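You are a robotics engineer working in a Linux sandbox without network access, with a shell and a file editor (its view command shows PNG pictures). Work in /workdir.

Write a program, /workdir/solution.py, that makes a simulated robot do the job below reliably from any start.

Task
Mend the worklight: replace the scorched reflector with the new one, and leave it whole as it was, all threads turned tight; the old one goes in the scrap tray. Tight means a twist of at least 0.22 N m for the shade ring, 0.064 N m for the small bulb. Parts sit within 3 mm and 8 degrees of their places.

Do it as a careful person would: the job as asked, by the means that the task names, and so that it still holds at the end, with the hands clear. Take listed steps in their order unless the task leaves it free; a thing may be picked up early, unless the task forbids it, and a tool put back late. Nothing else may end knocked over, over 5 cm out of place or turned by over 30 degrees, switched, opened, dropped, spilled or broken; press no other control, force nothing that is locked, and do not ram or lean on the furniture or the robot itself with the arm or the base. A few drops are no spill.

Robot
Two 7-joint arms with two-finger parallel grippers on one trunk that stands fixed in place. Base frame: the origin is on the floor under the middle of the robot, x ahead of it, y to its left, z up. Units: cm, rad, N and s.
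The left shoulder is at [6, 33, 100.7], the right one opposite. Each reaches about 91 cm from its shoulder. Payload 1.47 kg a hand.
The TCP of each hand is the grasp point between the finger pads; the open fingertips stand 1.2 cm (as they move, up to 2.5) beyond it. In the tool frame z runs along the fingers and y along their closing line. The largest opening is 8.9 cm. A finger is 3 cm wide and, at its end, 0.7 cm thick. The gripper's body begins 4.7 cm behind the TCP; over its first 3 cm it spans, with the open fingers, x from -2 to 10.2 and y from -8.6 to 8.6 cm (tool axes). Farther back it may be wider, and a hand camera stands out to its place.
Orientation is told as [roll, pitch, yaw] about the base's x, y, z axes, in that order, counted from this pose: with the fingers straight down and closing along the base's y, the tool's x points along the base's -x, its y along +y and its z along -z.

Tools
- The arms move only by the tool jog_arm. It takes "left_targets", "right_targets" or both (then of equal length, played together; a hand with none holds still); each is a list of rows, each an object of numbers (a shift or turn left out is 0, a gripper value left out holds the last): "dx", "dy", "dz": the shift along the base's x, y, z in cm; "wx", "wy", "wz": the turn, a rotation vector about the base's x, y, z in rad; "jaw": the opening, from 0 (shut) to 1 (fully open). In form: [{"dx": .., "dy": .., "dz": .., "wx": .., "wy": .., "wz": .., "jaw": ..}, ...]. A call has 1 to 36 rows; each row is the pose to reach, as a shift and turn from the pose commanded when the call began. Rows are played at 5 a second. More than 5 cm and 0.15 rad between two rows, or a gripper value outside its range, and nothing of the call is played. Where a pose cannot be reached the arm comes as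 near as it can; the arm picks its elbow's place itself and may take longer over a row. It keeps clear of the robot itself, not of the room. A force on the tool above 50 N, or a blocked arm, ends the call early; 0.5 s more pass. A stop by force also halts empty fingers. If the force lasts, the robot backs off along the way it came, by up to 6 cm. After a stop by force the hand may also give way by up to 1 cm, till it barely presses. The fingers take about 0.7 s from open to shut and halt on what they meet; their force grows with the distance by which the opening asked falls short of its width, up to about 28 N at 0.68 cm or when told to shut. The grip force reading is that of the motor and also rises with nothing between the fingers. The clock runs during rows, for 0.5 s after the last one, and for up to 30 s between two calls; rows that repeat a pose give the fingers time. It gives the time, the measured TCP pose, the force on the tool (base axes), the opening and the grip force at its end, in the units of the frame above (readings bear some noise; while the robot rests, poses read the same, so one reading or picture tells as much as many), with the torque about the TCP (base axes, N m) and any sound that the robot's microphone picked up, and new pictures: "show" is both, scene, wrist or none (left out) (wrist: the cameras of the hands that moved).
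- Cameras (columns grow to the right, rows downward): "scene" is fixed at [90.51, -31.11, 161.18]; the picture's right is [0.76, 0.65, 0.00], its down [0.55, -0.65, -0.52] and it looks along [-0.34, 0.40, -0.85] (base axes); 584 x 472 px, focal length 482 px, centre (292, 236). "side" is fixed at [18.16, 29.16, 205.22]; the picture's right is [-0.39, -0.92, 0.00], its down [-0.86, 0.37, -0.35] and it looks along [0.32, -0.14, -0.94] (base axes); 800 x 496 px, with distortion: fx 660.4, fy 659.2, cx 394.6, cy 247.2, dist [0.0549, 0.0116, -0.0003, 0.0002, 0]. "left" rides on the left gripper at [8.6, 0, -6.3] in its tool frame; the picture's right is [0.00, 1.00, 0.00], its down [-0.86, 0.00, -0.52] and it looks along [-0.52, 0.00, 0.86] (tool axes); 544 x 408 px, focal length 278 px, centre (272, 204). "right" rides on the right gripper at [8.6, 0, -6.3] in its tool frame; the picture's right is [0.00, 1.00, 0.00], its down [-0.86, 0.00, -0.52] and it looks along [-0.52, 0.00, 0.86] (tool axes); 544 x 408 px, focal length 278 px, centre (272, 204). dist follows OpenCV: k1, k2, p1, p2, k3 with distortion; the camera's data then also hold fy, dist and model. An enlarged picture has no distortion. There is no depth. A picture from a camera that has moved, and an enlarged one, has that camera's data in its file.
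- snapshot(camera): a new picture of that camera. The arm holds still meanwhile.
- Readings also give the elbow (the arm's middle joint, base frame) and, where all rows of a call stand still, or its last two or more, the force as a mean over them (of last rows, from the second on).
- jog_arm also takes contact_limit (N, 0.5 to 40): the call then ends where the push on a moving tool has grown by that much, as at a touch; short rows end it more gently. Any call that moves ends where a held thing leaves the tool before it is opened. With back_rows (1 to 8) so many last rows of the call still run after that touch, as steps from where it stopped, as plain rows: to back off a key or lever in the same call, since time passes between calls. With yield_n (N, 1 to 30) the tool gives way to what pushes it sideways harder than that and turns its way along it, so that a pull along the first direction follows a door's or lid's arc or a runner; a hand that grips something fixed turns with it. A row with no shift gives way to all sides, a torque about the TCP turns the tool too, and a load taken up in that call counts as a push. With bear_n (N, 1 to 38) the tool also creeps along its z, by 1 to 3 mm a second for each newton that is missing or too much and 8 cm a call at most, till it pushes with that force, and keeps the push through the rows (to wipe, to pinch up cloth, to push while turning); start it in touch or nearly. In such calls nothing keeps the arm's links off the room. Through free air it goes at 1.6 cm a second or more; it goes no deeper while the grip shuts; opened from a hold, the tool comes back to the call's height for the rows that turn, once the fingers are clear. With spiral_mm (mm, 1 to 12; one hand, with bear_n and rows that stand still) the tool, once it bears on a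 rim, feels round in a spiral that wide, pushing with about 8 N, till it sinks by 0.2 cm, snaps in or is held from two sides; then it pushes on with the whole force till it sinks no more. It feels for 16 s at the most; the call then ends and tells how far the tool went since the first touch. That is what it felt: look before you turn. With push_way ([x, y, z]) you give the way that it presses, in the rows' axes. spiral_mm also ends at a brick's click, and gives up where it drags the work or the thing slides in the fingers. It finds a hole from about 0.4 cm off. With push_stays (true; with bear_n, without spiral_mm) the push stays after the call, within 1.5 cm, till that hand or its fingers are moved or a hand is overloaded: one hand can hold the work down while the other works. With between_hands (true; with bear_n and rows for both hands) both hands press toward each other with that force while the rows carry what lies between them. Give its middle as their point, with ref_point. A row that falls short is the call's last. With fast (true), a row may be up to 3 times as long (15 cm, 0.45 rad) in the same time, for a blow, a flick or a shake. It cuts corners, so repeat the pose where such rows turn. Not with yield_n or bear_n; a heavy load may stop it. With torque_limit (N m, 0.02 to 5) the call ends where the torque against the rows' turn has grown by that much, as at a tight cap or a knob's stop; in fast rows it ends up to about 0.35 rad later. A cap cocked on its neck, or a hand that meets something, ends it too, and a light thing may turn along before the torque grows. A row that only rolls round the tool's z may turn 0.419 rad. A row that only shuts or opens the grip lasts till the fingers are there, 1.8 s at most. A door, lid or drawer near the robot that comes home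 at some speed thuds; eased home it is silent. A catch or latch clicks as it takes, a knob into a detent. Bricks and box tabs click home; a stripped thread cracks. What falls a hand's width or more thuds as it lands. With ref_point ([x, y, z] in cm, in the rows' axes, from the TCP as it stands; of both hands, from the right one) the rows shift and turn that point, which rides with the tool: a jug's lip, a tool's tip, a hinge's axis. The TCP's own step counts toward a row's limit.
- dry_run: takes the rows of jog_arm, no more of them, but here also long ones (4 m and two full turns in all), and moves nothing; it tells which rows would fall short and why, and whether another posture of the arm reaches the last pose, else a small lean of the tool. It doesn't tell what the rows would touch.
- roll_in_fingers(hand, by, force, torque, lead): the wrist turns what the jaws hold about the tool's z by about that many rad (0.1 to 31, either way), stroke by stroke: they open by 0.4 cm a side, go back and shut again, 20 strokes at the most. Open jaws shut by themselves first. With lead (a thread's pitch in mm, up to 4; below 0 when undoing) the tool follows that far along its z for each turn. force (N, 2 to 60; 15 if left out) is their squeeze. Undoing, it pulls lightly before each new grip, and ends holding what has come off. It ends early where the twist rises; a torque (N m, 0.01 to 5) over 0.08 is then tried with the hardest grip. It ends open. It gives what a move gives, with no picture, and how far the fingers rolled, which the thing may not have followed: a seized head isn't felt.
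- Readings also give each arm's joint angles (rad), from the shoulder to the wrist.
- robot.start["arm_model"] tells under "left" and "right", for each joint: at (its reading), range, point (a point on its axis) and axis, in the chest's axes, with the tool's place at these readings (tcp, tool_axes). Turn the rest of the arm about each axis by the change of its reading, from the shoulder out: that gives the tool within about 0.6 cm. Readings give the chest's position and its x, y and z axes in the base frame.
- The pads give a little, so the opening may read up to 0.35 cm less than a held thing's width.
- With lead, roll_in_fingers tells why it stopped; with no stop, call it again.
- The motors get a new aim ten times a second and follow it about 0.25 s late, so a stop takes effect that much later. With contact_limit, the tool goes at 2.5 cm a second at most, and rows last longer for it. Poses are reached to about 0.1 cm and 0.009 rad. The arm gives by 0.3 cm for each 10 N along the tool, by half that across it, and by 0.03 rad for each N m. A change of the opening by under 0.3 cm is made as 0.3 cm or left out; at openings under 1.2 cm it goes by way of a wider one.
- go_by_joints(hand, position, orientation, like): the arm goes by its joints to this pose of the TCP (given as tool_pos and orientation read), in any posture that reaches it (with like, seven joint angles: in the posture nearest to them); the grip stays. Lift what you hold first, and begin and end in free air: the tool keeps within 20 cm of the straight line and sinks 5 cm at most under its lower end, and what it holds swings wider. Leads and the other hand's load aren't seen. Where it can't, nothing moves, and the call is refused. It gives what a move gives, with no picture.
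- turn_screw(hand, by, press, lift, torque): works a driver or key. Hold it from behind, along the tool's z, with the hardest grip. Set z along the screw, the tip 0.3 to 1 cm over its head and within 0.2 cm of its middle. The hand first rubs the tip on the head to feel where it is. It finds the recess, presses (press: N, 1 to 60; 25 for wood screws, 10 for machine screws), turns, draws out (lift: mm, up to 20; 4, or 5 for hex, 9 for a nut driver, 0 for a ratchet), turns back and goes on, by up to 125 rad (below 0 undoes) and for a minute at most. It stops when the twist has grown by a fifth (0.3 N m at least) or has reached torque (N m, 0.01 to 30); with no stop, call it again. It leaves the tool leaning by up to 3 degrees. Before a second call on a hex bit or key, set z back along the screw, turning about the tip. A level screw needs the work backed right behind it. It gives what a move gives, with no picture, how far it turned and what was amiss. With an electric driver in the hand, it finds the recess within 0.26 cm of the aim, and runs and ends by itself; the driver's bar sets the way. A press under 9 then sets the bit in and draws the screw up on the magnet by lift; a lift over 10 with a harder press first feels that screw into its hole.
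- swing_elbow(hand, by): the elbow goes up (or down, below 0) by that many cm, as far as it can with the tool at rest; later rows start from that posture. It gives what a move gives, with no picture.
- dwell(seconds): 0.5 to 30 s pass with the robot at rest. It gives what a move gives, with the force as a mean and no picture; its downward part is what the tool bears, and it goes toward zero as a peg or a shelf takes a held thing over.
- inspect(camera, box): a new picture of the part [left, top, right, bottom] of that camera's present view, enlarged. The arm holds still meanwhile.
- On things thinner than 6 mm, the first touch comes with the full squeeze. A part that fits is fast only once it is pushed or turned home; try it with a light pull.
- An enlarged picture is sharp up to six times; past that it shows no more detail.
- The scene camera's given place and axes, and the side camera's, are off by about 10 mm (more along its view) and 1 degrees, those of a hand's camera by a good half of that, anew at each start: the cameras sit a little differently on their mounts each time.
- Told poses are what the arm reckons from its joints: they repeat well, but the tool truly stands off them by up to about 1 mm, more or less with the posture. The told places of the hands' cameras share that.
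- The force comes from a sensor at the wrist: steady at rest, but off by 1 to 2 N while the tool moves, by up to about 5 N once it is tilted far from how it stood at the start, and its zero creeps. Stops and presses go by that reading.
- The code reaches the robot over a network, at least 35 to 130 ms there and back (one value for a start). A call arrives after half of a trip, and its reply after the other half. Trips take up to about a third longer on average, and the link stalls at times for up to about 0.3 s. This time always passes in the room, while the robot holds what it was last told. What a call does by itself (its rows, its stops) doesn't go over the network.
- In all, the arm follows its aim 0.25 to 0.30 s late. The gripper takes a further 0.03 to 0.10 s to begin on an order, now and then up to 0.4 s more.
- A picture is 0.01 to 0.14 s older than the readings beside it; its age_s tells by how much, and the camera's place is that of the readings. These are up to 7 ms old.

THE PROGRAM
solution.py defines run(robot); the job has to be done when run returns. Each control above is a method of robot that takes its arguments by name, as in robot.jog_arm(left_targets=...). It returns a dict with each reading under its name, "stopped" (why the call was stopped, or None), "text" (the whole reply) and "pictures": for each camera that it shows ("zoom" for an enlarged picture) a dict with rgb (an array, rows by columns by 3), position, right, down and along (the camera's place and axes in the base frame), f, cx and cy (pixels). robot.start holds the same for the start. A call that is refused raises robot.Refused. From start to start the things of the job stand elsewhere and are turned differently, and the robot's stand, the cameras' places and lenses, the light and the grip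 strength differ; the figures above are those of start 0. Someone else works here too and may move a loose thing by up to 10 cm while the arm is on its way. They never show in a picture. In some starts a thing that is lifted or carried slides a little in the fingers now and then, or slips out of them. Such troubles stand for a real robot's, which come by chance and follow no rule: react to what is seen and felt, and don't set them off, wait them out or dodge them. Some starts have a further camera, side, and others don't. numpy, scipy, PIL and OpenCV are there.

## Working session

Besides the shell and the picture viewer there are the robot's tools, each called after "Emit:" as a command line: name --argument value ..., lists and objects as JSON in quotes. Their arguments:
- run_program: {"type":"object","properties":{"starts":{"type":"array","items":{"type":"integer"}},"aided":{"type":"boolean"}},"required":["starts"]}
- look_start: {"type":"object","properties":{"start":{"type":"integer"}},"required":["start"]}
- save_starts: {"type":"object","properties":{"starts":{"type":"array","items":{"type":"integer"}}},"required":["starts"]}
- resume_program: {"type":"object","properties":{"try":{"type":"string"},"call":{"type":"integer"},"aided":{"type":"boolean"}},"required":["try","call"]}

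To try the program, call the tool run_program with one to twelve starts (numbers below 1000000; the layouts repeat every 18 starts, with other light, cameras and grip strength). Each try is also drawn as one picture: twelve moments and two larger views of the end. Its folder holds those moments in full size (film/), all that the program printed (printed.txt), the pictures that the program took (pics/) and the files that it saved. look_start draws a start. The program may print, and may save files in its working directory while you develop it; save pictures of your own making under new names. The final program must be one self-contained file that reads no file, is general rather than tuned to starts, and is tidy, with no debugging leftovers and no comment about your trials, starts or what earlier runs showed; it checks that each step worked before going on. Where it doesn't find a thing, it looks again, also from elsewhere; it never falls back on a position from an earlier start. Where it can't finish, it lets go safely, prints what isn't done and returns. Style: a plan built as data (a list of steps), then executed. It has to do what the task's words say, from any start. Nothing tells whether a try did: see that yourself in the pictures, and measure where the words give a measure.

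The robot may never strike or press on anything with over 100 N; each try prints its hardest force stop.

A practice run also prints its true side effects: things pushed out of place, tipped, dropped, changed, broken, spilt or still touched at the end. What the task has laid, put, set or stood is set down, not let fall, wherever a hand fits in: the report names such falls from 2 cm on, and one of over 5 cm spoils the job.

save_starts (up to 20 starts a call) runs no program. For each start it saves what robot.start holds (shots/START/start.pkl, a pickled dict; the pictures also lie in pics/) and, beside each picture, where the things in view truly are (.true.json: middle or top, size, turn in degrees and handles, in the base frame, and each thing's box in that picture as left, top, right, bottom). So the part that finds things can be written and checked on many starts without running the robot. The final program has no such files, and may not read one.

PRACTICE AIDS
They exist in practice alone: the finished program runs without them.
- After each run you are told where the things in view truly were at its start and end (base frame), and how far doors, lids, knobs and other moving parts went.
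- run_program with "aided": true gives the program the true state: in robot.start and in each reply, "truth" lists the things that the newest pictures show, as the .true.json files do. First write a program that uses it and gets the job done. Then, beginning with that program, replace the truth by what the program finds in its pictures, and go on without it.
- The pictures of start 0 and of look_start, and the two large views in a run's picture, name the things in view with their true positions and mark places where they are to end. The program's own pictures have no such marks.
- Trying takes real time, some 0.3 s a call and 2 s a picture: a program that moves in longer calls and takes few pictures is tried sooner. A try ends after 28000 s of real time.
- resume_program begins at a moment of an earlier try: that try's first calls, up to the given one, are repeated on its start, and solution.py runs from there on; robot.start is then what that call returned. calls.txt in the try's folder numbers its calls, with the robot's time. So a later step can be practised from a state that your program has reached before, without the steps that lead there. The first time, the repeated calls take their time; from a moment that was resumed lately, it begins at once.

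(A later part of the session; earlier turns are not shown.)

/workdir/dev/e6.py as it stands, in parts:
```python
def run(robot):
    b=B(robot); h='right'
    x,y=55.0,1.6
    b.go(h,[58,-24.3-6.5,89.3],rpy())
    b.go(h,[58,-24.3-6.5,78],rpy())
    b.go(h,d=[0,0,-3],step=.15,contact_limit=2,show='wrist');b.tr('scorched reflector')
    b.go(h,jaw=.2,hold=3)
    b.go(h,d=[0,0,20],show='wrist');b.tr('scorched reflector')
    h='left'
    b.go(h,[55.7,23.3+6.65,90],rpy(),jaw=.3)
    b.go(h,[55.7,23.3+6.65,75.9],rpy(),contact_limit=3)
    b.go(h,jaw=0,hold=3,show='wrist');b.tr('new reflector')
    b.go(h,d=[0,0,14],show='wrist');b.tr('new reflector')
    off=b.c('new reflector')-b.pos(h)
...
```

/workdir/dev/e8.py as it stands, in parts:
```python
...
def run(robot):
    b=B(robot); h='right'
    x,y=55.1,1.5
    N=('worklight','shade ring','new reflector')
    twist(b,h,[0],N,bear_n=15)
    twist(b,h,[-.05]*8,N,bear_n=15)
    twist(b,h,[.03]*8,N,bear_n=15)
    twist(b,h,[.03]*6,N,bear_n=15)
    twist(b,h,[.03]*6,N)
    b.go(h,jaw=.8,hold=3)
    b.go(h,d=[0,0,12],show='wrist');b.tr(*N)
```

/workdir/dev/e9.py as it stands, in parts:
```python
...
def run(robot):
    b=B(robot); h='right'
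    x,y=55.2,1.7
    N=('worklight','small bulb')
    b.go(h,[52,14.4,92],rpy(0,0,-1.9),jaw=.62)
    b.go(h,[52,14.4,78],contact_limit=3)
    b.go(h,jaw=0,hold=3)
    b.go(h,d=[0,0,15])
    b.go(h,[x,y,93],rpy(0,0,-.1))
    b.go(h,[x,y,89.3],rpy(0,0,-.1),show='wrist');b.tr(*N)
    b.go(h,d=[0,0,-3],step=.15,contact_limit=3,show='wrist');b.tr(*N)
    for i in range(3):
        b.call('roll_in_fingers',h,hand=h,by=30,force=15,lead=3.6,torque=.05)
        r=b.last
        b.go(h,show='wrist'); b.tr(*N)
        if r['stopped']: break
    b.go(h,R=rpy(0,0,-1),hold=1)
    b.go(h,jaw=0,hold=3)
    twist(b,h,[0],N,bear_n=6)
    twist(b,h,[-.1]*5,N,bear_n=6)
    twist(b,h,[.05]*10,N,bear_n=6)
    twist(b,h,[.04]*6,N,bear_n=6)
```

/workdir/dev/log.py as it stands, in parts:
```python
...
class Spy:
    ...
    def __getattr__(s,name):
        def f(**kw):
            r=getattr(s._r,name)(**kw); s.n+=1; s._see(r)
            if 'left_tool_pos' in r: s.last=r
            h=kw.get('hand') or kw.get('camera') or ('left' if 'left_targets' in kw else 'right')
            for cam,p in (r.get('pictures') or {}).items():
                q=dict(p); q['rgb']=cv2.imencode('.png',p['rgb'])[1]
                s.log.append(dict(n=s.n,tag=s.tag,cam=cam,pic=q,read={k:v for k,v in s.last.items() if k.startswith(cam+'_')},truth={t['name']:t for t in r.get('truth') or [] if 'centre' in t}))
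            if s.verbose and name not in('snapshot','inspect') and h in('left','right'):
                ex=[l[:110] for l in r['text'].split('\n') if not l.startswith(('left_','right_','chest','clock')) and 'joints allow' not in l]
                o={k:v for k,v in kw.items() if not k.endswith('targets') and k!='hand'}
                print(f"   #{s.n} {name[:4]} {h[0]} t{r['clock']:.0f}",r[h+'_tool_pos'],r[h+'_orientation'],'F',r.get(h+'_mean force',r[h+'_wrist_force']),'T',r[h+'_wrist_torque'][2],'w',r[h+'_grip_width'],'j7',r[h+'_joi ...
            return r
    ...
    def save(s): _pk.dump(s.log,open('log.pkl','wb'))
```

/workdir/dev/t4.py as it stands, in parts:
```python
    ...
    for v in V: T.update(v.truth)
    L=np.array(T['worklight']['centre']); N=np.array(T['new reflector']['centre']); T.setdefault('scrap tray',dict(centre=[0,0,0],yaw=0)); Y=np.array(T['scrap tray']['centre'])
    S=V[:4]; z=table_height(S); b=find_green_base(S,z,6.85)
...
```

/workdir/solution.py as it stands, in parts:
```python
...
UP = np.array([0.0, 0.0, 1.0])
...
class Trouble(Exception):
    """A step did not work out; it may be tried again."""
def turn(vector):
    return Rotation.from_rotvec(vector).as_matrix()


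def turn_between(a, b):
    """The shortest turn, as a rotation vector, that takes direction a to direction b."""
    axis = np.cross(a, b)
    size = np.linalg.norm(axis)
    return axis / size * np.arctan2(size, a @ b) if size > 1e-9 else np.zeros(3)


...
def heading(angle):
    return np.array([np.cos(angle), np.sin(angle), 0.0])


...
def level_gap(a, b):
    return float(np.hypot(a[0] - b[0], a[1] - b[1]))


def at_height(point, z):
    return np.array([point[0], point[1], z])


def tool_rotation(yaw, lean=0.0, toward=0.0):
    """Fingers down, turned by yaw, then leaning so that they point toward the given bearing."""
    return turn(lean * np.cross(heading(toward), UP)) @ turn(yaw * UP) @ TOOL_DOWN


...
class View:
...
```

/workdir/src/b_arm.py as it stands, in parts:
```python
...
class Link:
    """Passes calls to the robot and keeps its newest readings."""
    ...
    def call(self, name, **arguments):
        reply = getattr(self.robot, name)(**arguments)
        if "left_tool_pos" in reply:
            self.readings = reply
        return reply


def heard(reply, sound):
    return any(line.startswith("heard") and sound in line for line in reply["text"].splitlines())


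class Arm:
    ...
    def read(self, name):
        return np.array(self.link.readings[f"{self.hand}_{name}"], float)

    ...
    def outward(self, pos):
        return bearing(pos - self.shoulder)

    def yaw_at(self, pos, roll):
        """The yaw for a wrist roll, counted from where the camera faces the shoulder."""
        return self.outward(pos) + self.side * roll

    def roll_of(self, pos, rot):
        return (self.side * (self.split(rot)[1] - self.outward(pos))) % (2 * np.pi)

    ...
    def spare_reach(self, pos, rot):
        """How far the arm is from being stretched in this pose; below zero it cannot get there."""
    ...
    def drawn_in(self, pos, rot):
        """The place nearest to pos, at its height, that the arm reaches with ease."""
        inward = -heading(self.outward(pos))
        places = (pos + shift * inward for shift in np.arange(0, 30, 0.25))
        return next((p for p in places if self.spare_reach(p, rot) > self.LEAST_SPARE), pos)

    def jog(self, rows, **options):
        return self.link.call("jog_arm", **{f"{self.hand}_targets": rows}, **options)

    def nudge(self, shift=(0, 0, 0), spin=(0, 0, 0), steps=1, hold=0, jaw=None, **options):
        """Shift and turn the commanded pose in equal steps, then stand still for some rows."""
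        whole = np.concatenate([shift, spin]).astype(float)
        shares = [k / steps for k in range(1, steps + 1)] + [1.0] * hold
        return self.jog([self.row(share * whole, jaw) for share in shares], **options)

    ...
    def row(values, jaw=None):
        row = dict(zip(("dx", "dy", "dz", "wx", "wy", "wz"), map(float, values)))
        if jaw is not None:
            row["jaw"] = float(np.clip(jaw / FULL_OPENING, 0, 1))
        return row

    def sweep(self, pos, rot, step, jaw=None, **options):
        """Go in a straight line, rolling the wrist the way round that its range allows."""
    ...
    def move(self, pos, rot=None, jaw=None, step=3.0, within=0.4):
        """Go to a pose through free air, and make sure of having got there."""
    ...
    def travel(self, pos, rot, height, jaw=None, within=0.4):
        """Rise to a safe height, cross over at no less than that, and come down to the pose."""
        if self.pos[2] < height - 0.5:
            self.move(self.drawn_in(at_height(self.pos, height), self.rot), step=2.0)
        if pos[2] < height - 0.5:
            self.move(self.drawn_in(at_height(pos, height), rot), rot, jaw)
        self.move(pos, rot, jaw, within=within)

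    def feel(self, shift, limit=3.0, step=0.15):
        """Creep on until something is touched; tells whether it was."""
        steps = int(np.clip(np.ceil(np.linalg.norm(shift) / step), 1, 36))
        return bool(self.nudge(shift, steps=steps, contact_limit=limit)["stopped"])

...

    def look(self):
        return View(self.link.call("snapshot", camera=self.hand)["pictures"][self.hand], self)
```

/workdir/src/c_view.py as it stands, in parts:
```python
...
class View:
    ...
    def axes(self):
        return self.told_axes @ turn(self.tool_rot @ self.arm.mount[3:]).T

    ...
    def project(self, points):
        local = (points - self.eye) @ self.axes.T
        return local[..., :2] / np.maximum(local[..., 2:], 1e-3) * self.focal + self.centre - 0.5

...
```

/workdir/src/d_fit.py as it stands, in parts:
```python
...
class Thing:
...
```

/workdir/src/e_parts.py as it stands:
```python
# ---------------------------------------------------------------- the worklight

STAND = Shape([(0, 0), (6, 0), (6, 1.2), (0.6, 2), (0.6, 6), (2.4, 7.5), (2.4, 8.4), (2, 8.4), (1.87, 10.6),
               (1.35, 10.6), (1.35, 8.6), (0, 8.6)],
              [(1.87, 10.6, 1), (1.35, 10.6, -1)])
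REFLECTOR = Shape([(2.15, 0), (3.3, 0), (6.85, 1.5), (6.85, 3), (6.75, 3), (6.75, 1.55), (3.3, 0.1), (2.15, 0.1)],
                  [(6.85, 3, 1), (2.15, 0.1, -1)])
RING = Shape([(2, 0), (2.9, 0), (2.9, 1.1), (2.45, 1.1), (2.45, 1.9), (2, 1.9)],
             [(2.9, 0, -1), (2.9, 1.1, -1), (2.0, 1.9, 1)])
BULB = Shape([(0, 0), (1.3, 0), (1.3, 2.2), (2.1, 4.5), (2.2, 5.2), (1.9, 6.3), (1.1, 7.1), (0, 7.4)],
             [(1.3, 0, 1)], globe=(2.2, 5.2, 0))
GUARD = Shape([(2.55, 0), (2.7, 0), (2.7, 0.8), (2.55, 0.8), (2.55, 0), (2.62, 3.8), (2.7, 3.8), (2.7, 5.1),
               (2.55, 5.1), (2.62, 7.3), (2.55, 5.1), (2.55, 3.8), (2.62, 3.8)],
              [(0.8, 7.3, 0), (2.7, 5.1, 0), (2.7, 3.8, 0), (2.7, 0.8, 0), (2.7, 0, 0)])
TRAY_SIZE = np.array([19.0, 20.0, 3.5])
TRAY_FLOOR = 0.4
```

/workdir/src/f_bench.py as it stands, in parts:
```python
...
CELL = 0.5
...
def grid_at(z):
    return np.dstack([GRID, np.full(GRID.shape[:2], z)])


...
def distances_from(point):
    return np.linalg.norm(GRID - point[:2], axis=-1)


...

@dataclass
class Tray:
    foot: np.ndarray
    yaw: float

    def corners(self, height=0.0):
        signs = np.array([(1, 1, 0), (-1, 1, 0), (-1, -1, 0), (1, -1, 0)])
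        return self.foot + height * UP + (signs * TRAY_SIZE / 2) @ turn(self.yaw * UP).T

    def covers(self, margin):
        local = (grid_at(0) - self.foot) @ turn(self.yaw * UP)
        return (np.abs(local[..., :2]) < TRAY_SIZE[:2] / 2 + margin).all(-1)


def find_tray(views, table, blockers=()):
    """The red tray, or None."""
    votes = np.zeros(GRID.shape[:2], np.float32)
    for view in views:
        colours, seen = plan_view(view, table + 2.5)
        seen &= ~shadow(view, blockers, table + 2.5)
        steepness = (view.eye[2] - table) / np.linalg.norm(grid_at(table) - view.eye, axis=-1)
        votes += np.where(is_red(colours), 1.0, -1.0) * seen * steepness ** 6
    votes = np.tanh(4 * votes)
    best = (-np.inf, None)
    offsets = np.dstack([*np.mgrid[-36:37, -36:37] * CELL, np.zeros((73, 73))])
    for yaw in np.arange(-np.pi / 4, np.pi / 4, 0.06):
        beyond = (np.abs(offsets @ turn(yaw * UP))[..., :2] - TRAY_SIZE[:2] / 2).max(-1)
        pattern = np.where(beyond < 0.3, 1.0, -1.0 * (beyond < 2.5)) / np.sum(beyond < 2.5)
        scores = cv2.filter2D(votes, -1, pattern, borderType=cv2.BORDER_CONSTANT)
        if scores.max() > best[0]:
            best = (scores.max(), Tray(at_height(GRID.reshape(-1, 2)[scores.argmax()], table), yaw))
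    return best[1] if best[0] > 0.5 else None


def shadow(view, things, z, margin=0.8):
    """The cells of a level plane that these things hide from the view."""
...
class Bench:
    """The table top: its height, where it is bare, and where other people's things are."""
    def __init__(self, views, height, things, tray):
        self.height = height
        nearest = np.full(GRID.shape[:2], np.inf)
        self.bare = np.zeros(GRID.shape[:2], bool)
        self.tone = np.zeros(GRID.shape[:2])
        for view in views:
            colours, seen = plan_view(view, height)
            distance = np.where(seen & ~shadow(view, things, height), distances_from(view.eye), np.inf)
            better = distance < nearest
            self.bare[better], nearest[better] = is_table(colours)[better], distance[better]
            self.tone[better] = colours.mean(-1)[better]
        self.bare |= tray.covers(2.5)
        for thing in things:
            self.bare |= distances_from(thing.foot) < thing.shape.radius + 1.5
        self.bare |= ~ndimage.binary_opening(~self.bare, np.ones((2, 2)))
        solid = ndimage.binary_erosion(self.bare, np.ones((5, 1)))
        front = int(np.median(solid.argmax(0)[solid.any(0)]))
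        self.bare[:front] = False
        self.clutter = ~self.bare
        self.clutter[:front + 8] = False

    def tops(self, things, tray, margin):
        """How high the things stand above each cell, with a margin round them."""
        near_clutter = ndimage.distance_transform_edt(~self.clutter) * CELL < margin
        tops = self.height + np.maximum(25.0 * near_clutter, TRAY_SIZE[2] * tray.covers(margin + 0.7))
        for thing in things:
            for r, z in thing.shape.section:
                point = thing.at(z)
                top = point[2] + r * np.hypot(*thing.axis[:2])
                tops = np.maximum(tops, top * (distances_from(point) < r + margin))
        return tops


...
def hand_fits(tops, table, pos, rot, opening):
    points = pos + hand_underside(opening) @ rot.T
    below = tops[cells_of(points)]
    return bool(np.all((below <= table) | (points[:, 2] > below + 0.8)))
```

View /workdir/v/a.png

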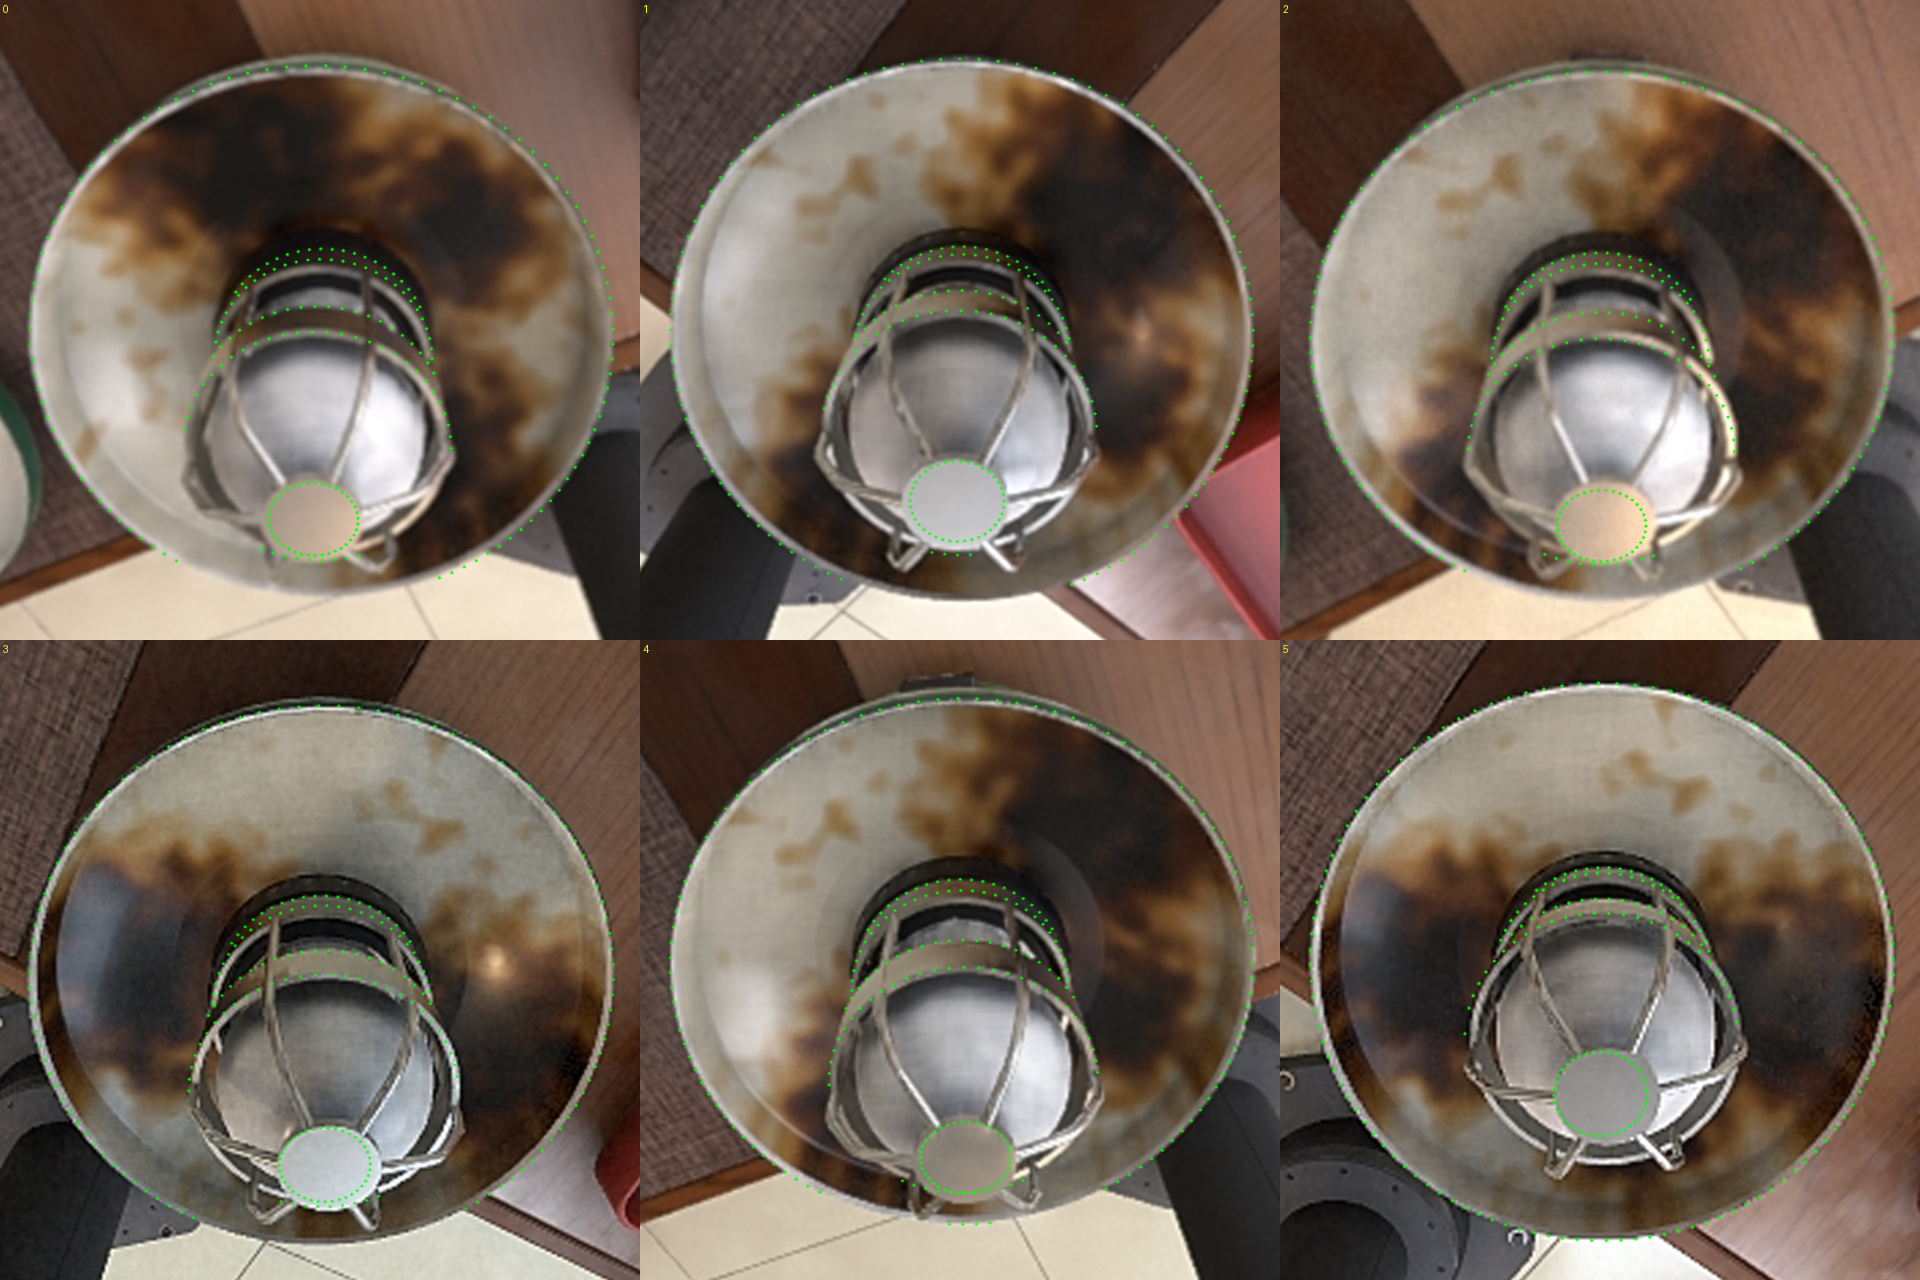

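```bash
cd /workdir && tail -n 32 dev/e10.py | cut -c1-220; tail -n 30 dev/e11.py | cut -c1-220; grep -h "roll_in" runs/01[0-6]*/printed.txt runs/00[4-9]*/printed.txt | cut -c1-20,130-420 | head -14
```

```text
def run(robot):
    b=B(robot); h='right'
    x,y=55.2,1.7
    N=('worklight','wire guard')
    b.go(h,jaw=.8,hold=3)
    b.go(h,d=[0,0,10])
    b.go(h,[42,-25,100],rpy())
    h='left'
    b.go(h,[62.1,12.7,92],rpy(0,0,.6),jaw=.8)
    b.go(h,[62.1,12.7,76.7],contact_limit=3,show='wrist')
    b.go(h,jaw=0,hold=3,show='wrist')
    b.go(h,d=[0,0,18],show='wrist');b.tr(*N)
    b.go(h,[x,y,94],rpy(0,0,.6),show='wrist');b.tr(*N)
    b.go(h,[x,y,88],rpy(0,0,.6),contact_limit=3)
    for dx,dy in [(0,0),(.1,0),(.2,0),(.3,0),(0,.2),(0,-.2),(-.2,0)]:
        b.go(h,[x+dx,y+dy,87.8],rpy(0,0,.6),hold=1,tag='--')
        b.go(h,d=[0,0,-2],step=.1,contact_limit=3,show='wrist');b.tr('wire guard')
        b.go(h,d=[0,0,1.5],step=.3)
    b.go(h,[x,y,87.8],rpy(0,0,.6),hold=1,tag='--')
    b.go(h,d=[0,0,-2.5],step=.1,contact_limit=15,show='wrist');b.tr('wire guard')
    b.go(h,jaw=.8,hold=3)
    b.go(h,d=[0,0,10],show='wrist');b.tr()
def run(robot):
    b=B(robot); h='left'
    x,y=55.2,1.7
    N=('worklight','wire guard')
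    b.go(h,[x,y,93],jaw=0,hold=3)
    b.go(h,d=[0,0,-3],step=.15,contact_limit=3,show='wrist');b.tr('wire guard')
    for f in (5,10,15,20,25,30,35):
        b.go(h,hold=4,bear_n=f,show='wrist');b.tr('wire guard')
    b.go(h,d=[0,0,3],show='wrist');b.tr('wire guard')
    b.go(h,jaw=.8,hold=3)
    b.go(h,[x,y,86.6],contact_limit=3)
    b.go(h,jaw=.63,hold=3)
    b.go(h,jaw=.58,hold=3)
    b.go(h,jaw=0,hold=3)
    for i in range(8):
        b.go(h,d=[0,0,.1],hold=2,show='wrist');b.tr(*N)
roll_in_fingers righ0.0 j7 -0.073 the twist at the wrist rose to the torque asked for ['fingers rolled: 18.884', 'strokes: 8', 'stopped: the twist at the wrist rose to the torque asked for']
roll_in_fingers righ 1.557 the twist at the wrist rose to the torque asked for ['fingers rolled: 20.071', 'strokes: 8', 'stopped: the twist at the wrist rose to the torque asked for']
roll_in_fingers righ7 -1.452  ['fingers rolled: -3.002', 'strokes: 3']
roll_in_fingers righ1 j7 -2.567 it has come off its thread and is still held ['fingers rolled: -13.963', 'strokes: 5', 'stopped: it has come off its thread and is still held']
roll_in_fingers righ-2.738  ['fingers rolled: -1.501', 'strokes: 2']
roll_in_fingers righ j7 -2.84  ['fingers rolled: -15.882', 'strokes: 6']
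roll_in_fingers righ7.5 j7 -2.902 it has come off its thread and is still held ['fingers rolled: -3.84', 'strokes: 2', 'stopped: it has come off its thread and is still held']
```

```bash
cd /workdir && python3 - <<'E'
s=open('src/b_arm.py').read()
s=s.replace('''    def look(self):
        return View(self.link.call("snapshot", camera=self.hand)["pictures"][self.hand], self)
''','''    def look(self):
        return View(self.link.call("snapshot", camera=self.hand)["pictures"][self.hand], self)

    def look_closer(self, view, points):
        """An enlarged picture of the part of the present view that holds these points."""
        pixels = np.clip(view.project(points), 0, view.size)
        share = np.clip((np.ptp(pixels, axis=0) / view.size).max() * 1.25, 0.25, 1.0)
        size = np.rint(share * view.size / 4) * 4
        corner = np.clip(np.rint((pixels.min(0) + pixels.max(0) - size) / 2), 0, view.size - size)
        box = [int(edge) for edge in (*corner, *(corner + size))]
        return View(self.link.call("inspect", camera=self.hand, box=box)["pictures"]["zoom"], self)
''')
open('src/b_arm.py','w').write(s)
s=open('src/f_bench.py').read()
s=s.replace('''        self.clutter = ~self.bare
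        self.clutter[:front + 8] = False
''','''        self.clutter = ~self.bare
        self.clutter[:front + 8] = False
        for thing in things:
            self.clutter &= distances_from(thing.foot) > thing.shape.radius + np.where(nearest < np.inf, 2.5, 7)
''')
s=s.replace('''    def tops(self, things, tray, margin):''','''    def resting_places(self, things, tray):
        """Bare places where a small part can stand, and how patchy or dark the table is there."""
        room = np.minimum(ndimage.distance_transform_edt(self.bare) * CELL - 2.0,
                          ndimage.distance_transform_edt(self.tops(things, tray, 0.0) <= self.height) * CELL - 1.0)
        tones = ndimage.gaussian_filter(np.log(self.tone + 10), 1.0)
        patchy = ndimage.maximum_filter(ndimage.morphological_gradient(tones, 3), 15)
        flaws = 25 * patchy + 0.3 * np.maximum(60 - self.tone, 0) + 3 * np.maximum(6.5 - room, 0)
        good = room > 3.5
        good[1::2] = good[:, 1::2] = False
        return grid_at(self.height)[good], flaws[good]

    def tops(self, things, tray, margin):''')
open('src/f_bench.py','w').write(s)
s=open('src/e_parts.py').read()
s=s.replace("[(0.8, 7.3, 0), (2.7, 5.1, 0), (2.7, 3.8, 0), (2.7, 0.8, 0), (2.7, 0, 0)]","[(0.92, 7.3, 0), (2.7, 5.1, 0), (2.7, 3.8, 0), (2.7, 0, 0)]")
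s+='''@dataclass
class Hold:
    """How a part lies in a hand: its foot and its axis, in the hand's own axes."""
    arm: Arm
    foot: np.ndarray
    axis: np.ndarray

    def pose(self, foot, yaw):
        """The pose of the hand that stands the part upright at this place."""
        rot = tool_rotation(yaw) @ turn(turn_between(self.axis, -UP))
        return foot - rot @ self.foot, rot


@dataclass
class Thread:
    pitch: float
    squeeze: float
    snug: float
    tight: float


@dataclass
class Part(Thing):
    seat: float = 0.0
    entry: float = 0.0
    grip: float = 0.0
    width: float = 0.0
    opening: float = 0.0
    thread: Thread = None
    place: str = "lamp"
    hold: Hold = None
    yaw: float = None


'''
open('src/e_parts.py','w').write(s)
E
cat > dev/sk1.py <<'E'
NAMES={}
class Job:
    def __init__(self, robot):
        self.spy=robot; self.link = Link(robot)
        self.arms = [Arm(self.link, hand) for hand in ("left", "right")]
        self.stand = Thing("worklight", STAND)
        lip = dict(seat=8.4, entry=8.4, grip=3.9, width=0.45, opening=2.7)
        self.old = Part("scorched reflector", REFLECTOR, **lip)
        self.new = Part("new reflector", REFLECTOR, **lip, place="table")
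        self.ring = Part("shade ring", RING, seat=8.6, entry=9.3, grip=2.45, width=5.7, opening=6.8, thread=Thread(2.5, 20, 0.13, 0.42))
        self.bulb = Part("small bulb", BULB, seat=8.6, entry=10.1, grip=5.4, width=4.35, opening=6.2, thread=Thread(3.6, 15, 0.05, 0.18))
        self.guard = Part("wire guard", GUARD, seat=9.7, entry=9.9, grip=4.6, width=5.3, opening=7.0)
        self.parts=[self.old,self.new,self.ring,self.bulb,self.guard]
        self.table=72.
    def tr(self,t):
        d=self.spy.T[t.name]; return np.array(d['centre'])-UP*t.shape.height/2
    def show(self):
        print('      T:',' | '.join(f"{t.name[:7]} {self.tr(t)} y{self.spy.T[t.name]['yaw']:.0f} t{self.spy.T[t.name]['tilt']}" for t in [self.stand]+self.parts))
    def things(self,*but): return [t for t in [self.stand]+[p for p in self.parts if p.place!='hand'] if not any(t is b for b in but)]
    def pics(self,arm,tag,t):
        self.spy.tag=tag+':'+t.name; v=arm.look()
        for p in [self.stand]+self.parts:
            if p.place!='hand' if p is not self.stand else True:
                if level_gap(p.foot,self.tr(p))>1 and p.foot.any(): print('!!! MOVED',p.name,p.foot,self.tr(p))
                p.foot=self.tr(p)
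        f=self.tr(t); r=t.shape.radius+.6
        lo=8.6 if t is self.stand else 0
        arm.look_closer(v,np.array([f+r_*heading(a)+z*UP for a in np.arange(0,6.3,.5) for r_,z in (((3.2,lo),(3.2,10.6 if self.bulb.place!='lamp' else 16)) if t is self.stand else ((r,0),(r,t.shape.height)))]))
        self.show()
    def rest(self,a): a.travel(np.array([36,40*a.side,106.]),tool_rotation(a.side*np.pi),self.table+26)
    def use(self,arm):
        for a in self.arms:
            if a is not arm and level_gap(a.pos,[36,40*a.side])>3: self.rest(a)
    def survey(self):
        V=[]
        for a in self.arms: a.travel(np.array([40,30*a.side,106.]),tool_rotation(a.side*np.pi),102,jaw=8.9)
        for a in self.arms:
            for y in (13,39):
                self.spy.tag='survey'
                a.travel(np.array([51,y*a.side,114.]),tool_rotation(np.pi,.54,0),102); V.append(a.look())
        for t in [self.stand]+self.parts: t.foot=self.tr(t)
        self.tray=find_tray(V,72,self.things()); print('tray',self.tray)
        self.bench=Bench(V,72,self.things(),self.tray)
        self.arms.sort(key=lambda a:level_gap(a.shoulder,self.stand.foot))
        for a in self.arms[::-1]:
            self.use(a); top=self.guard.at(7.3)
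            for roll in (1.0,5.2,3.1)if 0 else (1.0,3.1,5.2):
                for lean in np.arange(0,.9,.1):
                    rot=tool_rotation(a.yaw_at(top,roll),lean,a.outward(top)); pos=top-4.6*rot[:,2]
                    if a.spare_reach(pos,rot)>.4: break
                a.travel(pos,rot,93); self.pics(a,'cal',self.old)
        a.move(top+4*UP,tool_rotation(a.yaw_at(top,np.pi)),jaw=0); a.feel([0,0,-2.5],2,.1); print('TOUCH',a.pos); a.nudge([0,0,2.5])
    def holds(self,part):
        if part.shape is not REFLECTOR:
            yield from (Hold(arm,part.grip*UP,-UP) for arm in self.arms); return
        for lean in (0,.15,.3,.45):
            for arm in self.arms:
                for side in(1,-1):
                    rot=turn([0,lean,0]); dip=2.35*np.cos(lean)+1.5*np.sin(lean)-2.35
                    yield Hold(arm,rot.T@np.array([0,side*6.65,part.grip+dip]),rot.T@-UP)
    def best_yaw(self,hold,part,foot,rise,prefer=None):
        arm=hold.arm; tops=self.bench.tops(self.things(part,*([self.stand]+[p for p in self.parts if p.place=='lamp'] if level_gap(foot,self.stand.foot)<1 else [])),None or self.tray,1.0)
        return self.yaw_for(hold,part,foot,rise,tops,prefer)
    def yaw_for(self,hold,part,foot,rise,tops,prefer=None):
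        arm=hold.arm
        yaws=[arm.yaw_at(foot,np.pi+s*k*.2) for k in range(13) for s in(1,-1)]
        for yaw in ([prefer] if prefer is not None else [])+yaws:
            pos,rot=hold.pose(foot,yaw)
            if min(arm.spare_reach(pos+d*UP,rot) for d in(0,rise))>.4 and hand_fits(tops,self.table,pos,rot,part.opening): return yaw
    def safe(self,part=None):
        top=max(t.at(t.shape.height)[2] for t in self.things())
        return top+1.3+max(2.4,part.grip if part else 0)
    def take(self,part,goal=None):
        for _ in range(4):
            for hold in self.holds(part):
                yaw=self.best_yaw(hold,part,part.foot,4.5,part.yaw if part.place!='lamp' else None)
                if yaw is not None and (goal is None or self.best_yaw(hold,part,goal,4.) is not None): break
            else: raise Trouble('no grasp')
            arm=hold.arm; self.use(arm); was=part.foot.copy()
            pos,rot=hold.pose(part.foot,yaw); print('TAKE',part.name,arm.hand,hold.foot,round(arm.roll_of(pos,rot),2))
            arm.travel(at_height(pos,part.foot[2]+max(part.shape.height,3)+4.3+(part.shape is REFLECTOR)),rot,self.safe(),jaw=part.opening,within=.15)
            self.pics(arm,'hover',part)
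            if level_gap(was,part.foot)<.5: break
        pos,rot=hold.pose(part.foot,yaw)
        arm.move(at_height(pos,arm.pos[2]),rot,within=.05)
        r=arm.sweep(pos,rot,1.,contact_limit=4)
        if r['stopped']: raise Trouble('touched')
        arm.move(pos,rot,within=.05)
        arm.jog([arm.row([0]*6,j) for j in (part.width+.6,part.width+.3,part.width,0,0,0)])
        self.pics(arm,'grip',part)
        if abs(arm.width-part.width)>.35: raise Trouble('width')
        if part.place=='lamp' and part.thread:
            for _ in range(3):
                r=self.link.call('roll_in_fingers',hand=arm.hand,by=-30,force=part.thread.squeeze,lead=-part.thread.pitch)
                if r['stopped']: break
            if 'come off' not in (r['stopped'] or ''): raise Trouble('not off')
            self.pics(arm,'off',part)
        elif part.place=='lamp' and part is self.guard:
            for _ in range(8):
                r=arm.nudge([0,0,.1],hold=2)
                if heard(r,'pop'): break
            else: raise Trouble('no pop')
        up=(self.safe(part) if part.place=='lamp' else arm.pos[2]+3)
        part.place='hand'; part.hold=hold
        if part.foot[2]>78: up=max(self.safe(part),arm.pos[2]+2)
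        arm.move(at_height(arm.pos,up),step=.8)
        self.regrip(part,'held')
    def regrip(self,part,tag):
        h=part.hold; arm=h.arm; self.pics(arm,tag,part)
        f=(self.tr(part)-arm.pos)@arm.rot; print('HOLD',f,'was',h.foot,'tilt',self.spy.T[part.name]['tilt'], '!!! SLID' if np.linalg.norm(f-h.foot)>.35 else '')
        if np.linalg.norm(f-h.foot)>3: raise Trouble('lost')
        h.foot=f
    def spot(self,part):
        P,flaws=self.bench.resting_places(self.things(),self.tray); tops=self.bench.tops(self.things(),self.tray,1.2)
        cost=flaws+.5*np.linalg.norm(P-self.stand.foot,axis=1)
        for k in np.argsort(cost):
            if level_gap(P[k],part.hold.arm.shoulder)>71.5: continue
            yaw=self.yaw_for(part.hold,part,P[k],9,tops)
            if yaw is not None: return P[k],yaw
        raise Trouble('no spot')
    def put(self,part,foot,yaw,rest_z,rise=3.):
        h=part.hold; arm=h.arm; pos,rot=h.pose(foot,yaw); print('PUT',part.name,foot,round(arm.roll_of(pos,rot),2))
        arm.travel(pos+rise*UP,rot,self.safe(part),within=.15)
        self.regrip(part,'above'); pos,rot=h.pose(foot,yaw)
        arm.move(pos+rise*UP,rot,within=.05)
        r=arm.sweep(pos+.5*UP,rot,.4,contact_limit=3)
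        if r['stopped'] or not arm.feel([0,0,-1.2],2,.1): raise Trouble('put')
        print('DOWN',arm.pos-pos); self.pics(arm,'down',part)
    def let_go(self,part,place):
        arm=part.hold.arm
        arm.jog([arm.row([0]*6,j) for j in (part.width+.2,part.width+.6,part.opening,part.opening)])
        part.place=place; part.hold=None
        arm.move(arm.drawn_in(at_height(arm.pos,self.tr(part)[2]+max(part.shape.height,3)+4.3),arm.rot),step=1.5); part.foot=self.tr(part); self.pics(arm,'left',part)
    def park(self,part):
        foot,yaw=self.spot(part); part.yaw=yaw; self.put(part,foot,yaw,0); self.let_go(part,'table')
    def scrap(self,part):
        foot=self.tray.foot+.4*UP; self.put(part,foot,self.best_yaw(part.hold,part,foot,4.),0,4.); self.let_go(part,'tray')
    def mount(self,part):
        h=part.hold; arm=h.arm; foot=self.stand.foot+part.entry*UP
        rise=self.safe(part)-part.grip-foot[2]
        yaw=self.best_yaw(h,part,foot,min(rise,4)); pos,rot=h.pose(foot,yaw)
        aside=-5*rot[:,0] if part.shape is not REFLECTOR else -3*rot[:,0]+12*np.sign(h.foot[1])*rot[:,1]
        arm.travel(arm.drawn_in(pos+rise*UP+aside,rot),rot,self.safe(part)); self.pics(arm,'lamp',self.stand)
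        self.put(part,self.stand.foot+part.entry*UP,yaw,0,rise)
        if part.thread:
            t=part.thread
            for _ in range(3):
                r=self.link.call('roll_in_fingers',hand=arm.hand,by=30,force=t.squeeze,lead=t.pitch,torque=t.snug)
                if r['stopped']: break
            self.pics(arm,'snug',part)
            pos,rot=Hold(arm,part.grip*UP,-UP).pose(self.stand.foot+part.seat*UP,arm.yaw_at(self.stand.foot,np.pi))
            arm.move(arm.pos,jaw=part.opening); arm.move(pos,rot,within=.05)
            arm.jog([arm.row([0]*6,j) for j in (part.width+.6,part.width+.3,part.width,0,0,0)])
            arm.nudge(hold=4,bear_n=10 if part is self.ring else 5)
            for _ in range(12):
                r=arm.nudge(spin=[0,0,-.12],steps=3,hold=2,bear_n=10 if part is self.ring else 5)
                if abs(arm.read('wrist_torque')[2])>t.tight: break
            arm.nudge(spin=[0,0,.04],hold=4,bear_n=1)
        self.let_go(part,'lamp')
        if part is self.guard:
            top=self.stand.foot+17*UP
            arm.move(top+4*UP,jaw=0); arm.feel([0,0,-2.5],2,.1); arm.nudge(hold=12,bear_n=24); arm.nudge(hold=6,bear_n=1.5); arm.move(top+4.5*UP,jaw=8.9); self.pics(arm,'done',part)
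def run(robot):
    spy=Spy(robot); j=Job(spy)
    try:
        j.survey()
        for p in (j.guard,j.bulb,j.ring): j.take(p); j.park(p)
        j.take(j.old,j.tray.foot+.4*UP); j.scrap(j.old)
        j.take(j.new,j.stand.foot+8.4*UP); j.mount(j.new)
        for p in (j.ring,j.bulb,j.guard): j.take(p); j.mount(p)
        j.use(None)
    except Trouble as e:
        spy.tag='trouble'
        for a in j.arms: a.look()
        spy.snapshot(camera='scene'); j.show(); print('TROUBLE',e)
    finally:
        spy.save(); print('.\n'*40)
E
python3 - <<'E'
s=open('/workdir/dev/log.py').read()
s=s.replace("s.log.append(dict(n=s.n,tag=s.tag,cam=cam,pic=q,read={k:v for k,v in s.last.items() if k.startswith(cam+'_')}","if h in('left','right'): s.log.append(dict(n=s.n,tag=s.tag,cam=cam,hand=h,pic=q,read={k:v for k,v in s.last.items() if k.startswith(h+'_')}")
s=s.replace("q['rgb']=cv2.imencode('.png',p['rgb'])[1]","q['rgb']=cv2.imencode('.png',p['rgb'],[cv2.IMWRITE_PNG_COMPRESSION,1])[1]")
open('/workdir/dev/log.py','w').write(s)
E
cat src/*.py dev/log.py dev/sk1.py > solution.py; python3 -c "import ast;ast.parse(open('/workdir/solution.py').read())"; df -h /workdir | tail -1
```

```text
/dev/vda        252G  1.7G   80G   3% /
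```

Emit:
run_program --starts '[18]' --aided true

```text
start 18: the program ran to its end; ended at 307 s after 140 calls; force stops 0; side effects: none; picture: runs/019_start18/film.png
truly, at the start (base frame, cm): worklight middle [60.0, 11.2, 77.3], turned -48.0 degrees; new reflector middle [60.3, 31.2, 73.5], turned 154.0 degrees; shade ring middle [60.0, 11.2, 81.5], turned -48.0 degrees; small bulb middle [60.0, 11.2, 84.3], turned -48.0 degrees; wire guard middle [60.0, 11.2, 85.4], turned -48.0 degrees; scorched reflector middle [60.0, 11.2, 81.9], turned -48.0 degrees; scrap tray top [65.6, -11.7, 72.4], turned -102.0 degrees; scrap tray middle [65.6, -11.7, 73.7], turned -102.0 degrees
truly, at the end (base frame, cm): worklight middle [60.0, 11.2, 77.3], turned -48.0 degrees; new reflector middle [60.3, 31.2, 73.5], turned 154.0 degrees; shade ring middle [67.0, 53.0, 72.9], turned -131.0 degrees; small bulb middle [60.0, 46.0, 75.7], turned -14.0 degrees; wire guard middle [74.0, 24.1, 75.6], turned -160.0 degrees; scorched reflector middle [60.0, 11.2, 81.9], turned -48.0 degrees; scrap tray top [65.6, -11.7, 72.4], turned -102.0 degrees; stripped cord end middle [76.9, 58.3, 72.7], turned 48.0 degrees; plug cover middle [78.3, 57.0, 73.1], turned 48.0 degrees; cover screw middle [78.7, 56.7, 72.7], turned 48.0 degrees; lead plug middle [78.3, 57.0, 72.4], turned 48.0 degrees; brass pin middle [79.3, 54.9, 72.6], turned 48.0 degrees; three-way socket block middle [78.6, 47.4, 73.0], turned -171.0 degrees; white plug middle [83.7, 57.0, 76.1], turned 172.0 degrees; white plug middle [83.9, 52.6, 74.6], turned 1.0 degrees; extension cord middle [58.2, 63.2, 67.3]
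truly, parts that move: pliers handle turns from 0 (shut) to 36 (open) degrees: 0 at the start, 0 to 0 on the way, 0 at the end
 y-39 t1 | small b [60. 46. 72.] y-14 t0 | wire gu [74.   24.1  71.95] y-160 t0
HOLD [-0.   -0.06  2.64] was [0.   0.   2.45] tilt 1 
PUT shade ring [67. 53. 72.] 4.14
   #122 jog_ l t294 [67.05, 53.0, 87.17] [0.002, 0.002, -1.824] F [-0.3, -0.5, -0.2] T 0.0 w 5.8 j7 0.831  
   #123 jog_ l t295 [67.07, 53.06, 77.64] [-0.002, -0.003, -1.822] F [-0.2, -0.2, 0.0] T -0.01 w 5.8 j7 0.787  
      T: worklig [60.  11.2 72. ] y-48 t0 | scorche [60.  11.2 80.4] y-48 t0 | new ref [60.3 31.2 72. ] y154 t0 | shade r [67.1  53.   74.95] y-131 t0 | small b [60. 46. 72.] y-14 t0 | wire gu [74.   24.1  71.95] y-160 t0
HOLD [-0.04  0.05  2.69] was [-0.   -0.06  2.64] tilt 0 
   #126 jog_ l t296 [66.98, 52.94, 77.74] [-0.004, -0.003, -1.822] F [-0.1, 0.0, -0.2] T 0.0 w 5.8 j7 0.787  
   #127 jog_ l t297 [66.93, 53.03, 77.64] [0.003, 0.004, -1.831] F [-0.2, -0.1, -0.3] T 0.0 w 5.8 j7 0.777  
   #128 jog_ l t298 [67.05, 53.11, 77.74] [-0.004, -0.002, -1.822] F [-0.2, -0.3, -0.1] T 0.0 w 5.8 j7 0.787  
   #129 jog_ l t298 [66.91, 53.05, 77.63] [0.004, 0.003, -1.822] F [-0.3, -0.2, 0.0] T 0.0 w 5.8 j7 0.784  
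   #130 jog_ l t300 [66.92, 53.05, 75.22] [-0.004, -0.004, -1.822] F [-0.2, -0.1, 0.2] T 0.0 w 5.8 j7 0.778 {'contact_limit': 3} 
   #131 jog_ l t303 [66.95, 53.08, 74.65] [-0.004, -0.004, -1.822] F [-0.1, -0.2, 0.4] T -0.01 w 5.8 j7 0.777 {'contact_limit': 2} ['stopped in row 8 (left hand): the force on the tool changed by as much as was asked; the commanded pose now li']
DOWN [-0.01  0.03 -0.04]
      T: worklig [60.  11.2 72. ] y-48 t0 | scorche [60.  11.2 80.4] y-48 t0 | new ref [60.3 31.2 72. ] y154 t0 | shade r [67.   53.   72.05] y-131 t0 | small b [60. 46. 72.] y-14 t0 | wire gu [74.   24.1  71.95] y-160 t0
   #134 jog_ l t304 [66.94, 53.08, 74.63] [-0.004, -0.004, -1.822] F [-0.24, -0.18, 0.18] T -0.01 w 6.84 j7 0.777  
   #135 jog_ l t306 [66.92, 53.13, 79.29] [-0.004, -0.004, -1.822] F [-0.3, -0.4, -0.2] T -0.01 w 6.84 j7 0.792  
      T: worklig [60.  11.2 72. ] y-48 t0 | scorche [60.  11.2 80.4] y-48 t0 | new ref [60.3 31.2 72. ] y154 t0 | shade r [67.   53.   71.95] y-131 t0 | small b [60. 46. 72.] y-14 t0 | wire gu [74.   24.1  71.95] y-160 t0
      T: worklig [60.  11.2 72. ] y-48 t0 | scorche [60.  11.2 80.4] y-48 t0 | new ref [60.3 31.2 72. ] y154 t0 | shade r [67.   53.   71.95] y-131 t0 | small b [60. 46. 72.] y-14 t0 | wire gu [74.   24.1  71.95] y-160 t0
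TROUBLE no grasp
.
.
.
.
.
.
.
.
.
.
.
.
.
.
.
.
.
.
.
.
.
.
.
.
.
.
.
.
.
.
.
.
.
.
.
.
.
.
.
.
```

```bash
cd /workdir && cat > dev/p.sh <<'E'
#!/bin/bash
# p.sh run from to : compact view of printed.txt
sed -n "${2:-1},${3:-9999}p" runs/$1/printed.txt | grep -v '^\.$' | grep -v '^ *T: ' | sed -e 's/jog_ //; s/, /,/g; s/stopped in row/row/; s/the force on the tool changed.*/TOUCH/; s/^ *//' | cut -c1-${4:-230}
E
chmod +x dev/p.sh; dev/p.sh 019_start18 | grep -v "^#.* $" | head -70; grep -n "#5[0-9] " runs/019_start18/printed.txt | cut -c1-150
```

```text
tray Tray(foot=array([ 66.5,-11.5, 72. ]),yaw=np.float64(-0.18539816339744775))
#36 l t65 [60.08,11.14,91.36] [0.002,-0.002,2.756] F [-0.6,0.0,0.4] T 0.0 w 0.0 j7 -0.346 {'contact_limit': 2} ['row 19 (left hand): TOUCH
TOUCH [60.08 11.14 91.36]
TAKE wire guard left [0.  0.  4.6] 3.14
#48 l t79 [60.04,11.24,86.55] [-0.005,0.004,2.756] F [-0.27,-0.03,-0.45] T -0.01 w 5.41 j7 -0.374  ['heard: pop']
HOLD [-0.03  0.1   4.68] was [0.  0.  4.6] tilt 0 
PUT wire guard [74. 24. 72.] 0.94
HOLD [ 0.05 -0.09  4.64] was [-0.03  0.1   4.68] tilt 1 
#59 l t92 [73.97,24.1,76.6] [-0.002,0.0,0.815] F [0.0,0.3,0.4] T 0.0 w 5.41 j7 -2.41 {'contact_limit': 2} ['row 7 (left hand): TOUCH
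DOWN [ 0.    0.   -0.04]
TAKE small bulb left [0.  0.  5.4] 3.14
#79 roll l t174 [59.98,11.28,87.65] [0.0,-0.004,-0.21] F [-0.7,-0.2,-0.3] T -0.01 w 4.39 j7 3.019 {'by': -30,'force': 15,'lead': -3.6} ['fingers rolled: -15.882','strokes: 6','stopped: it has come off its thread and is still held'
HOLD [ 0.02 -0.06  5.61] was [0.  0.  5.4] tilt 0 
PUT small bulb [60. 46. 72.] 3.14
HOLD [-0.07  0.1   5.71] was [ 0.02 -0.06  5.61] tilt 0 
#94 l t189 [60.01,46.15,77.63] [0.0,0.0,-2.909] F [0.0,-0.2,0.0] T -0.01 w 4.39 j7 -0.239 {'contact_limit': 2} ['row 8 (left hand): TOUCH
DOWN [-0.03  0.04 -0.08]
TAKE shade ring left [0.   0.   2.45] 3.14
#115 roll l t271 [59.93,11.28,83.81] [0.009,-0.007,-0.211] F [-0.09,-0.12,0.0] T 0.0 w 7.2 j7 3.061 {'by': -30,'force': 20,'lead': -2.5} ['fingers rolled: -15.882','strokes: 6']
#116 roll l t288 [60.02,11.23,84.56] [0.011,-0.007,-0.211] F [-0.1,0.0,-0.2] T -0.01 w 5.8 j7 3.06 {'by': -30,'force': 20,'lead': -2.5} ['fingers rolled: -3.142','strokes: 2','stopped: it has come off its thread and is still held'
HOLD [-0.   -0.06  2.64] was [0.   0.   2.45] tilt 1 
PUT shade ring [67. 53. 72.] 4.14
HOLD [-0.04  0.05  2.69] was [-0.   -0.06  2.64] tilt 0 
#131 l t303 [66.95,53.08,74.65] [-0.004,-0.004,-1.822] F [-0.1,-0.2,0.4] T -0.01 w 5.8 j7 0.777 {'contact_limit': 2} ['row 8 (left hand): TOUCH
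DOWN [-0.01  0.03 -0.04]
TROUBLE no grasp

44:   #52 jog_ l t85 [74.04, 23.97, 93.9] [-0.002, 0.0, 0.813] F [0.0, 0.2, -0.4] T 0.0 w 5.41 j7 -2.334  
45:   #53 jog_ l t87 [73.98, 23.96, 79.69] [0.007, -0.004, 0.815] F [-0.3, 0.0, -0.7] T 0.0 w 5.41 j7 -2.384  
48:   #56 jog_ l t88 [74.07, 24.04, 79.67] [-0.002, 0.0, 0.805] F [-0.2, 0.1, -0.6] T 0.0 w 5.41 j7 -2.4  
49:   #57 jog_ l t88 [73.93, 24.1, 79.64] [-0.002, 0.0, 0.806] F [-0.1, 0.0, -0.2] T 0.0 w 5.41 j7 -2.402  
50:   #58 jog_ l t90 [73.96, 24.12, 77.08] [-0.002, 0.0, 0.815] F [-0.2, -0.2, -0.4] T 0.0 w 5.41 j7 -2.41 {'contact_limit': 3} 
51:   #59 jog_ l t92 [73.97, 24.1, 76.6] [-0.002, 0.0, 0.815] F [0.0, 0.3, 0.4] T 0.0 w 5.41 j7 -2.41 {'contact_limit': 2} ['stopped in row 7 (left ha
```

```bash
cd /workdir && cat > dev/e15.py <<'E'
def run(robot):
    spy=Spy(robot); spy.verbose=False; link=Link(spy); a=Arm(link,'left')
    a.move(np.array([60,30,95.]),tool_rotation(np.pi))
    c=np.zeros(3); p0=a.pos; q0=a.read('joint angles')
    def st(d,**k):
        nonlocal c
        a.nudge(d,**k); c=c+d; print(np.round(c,2),'err',a.pos-p0-c,a.read('orientation')[:2]*1000,(a.read('joint angles')-q0)*1000)
    for ax in (0,1):
        for d in (.05,.05,.05,.2,-.05,-.05,-.05,-.2,0): st(np.eye(3)[ax]*d)
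    for d in (-1,-1,-.2,-.2,.1,.1,1,-.1): st(UP*d,steps=3)
    for d in (-.5,-.5,-.5): st(UP*d,steps=3,hold=3)
E
cat src/*.py dev/log.py dev/e15.py > solution.py
```

```text
(no output)
```

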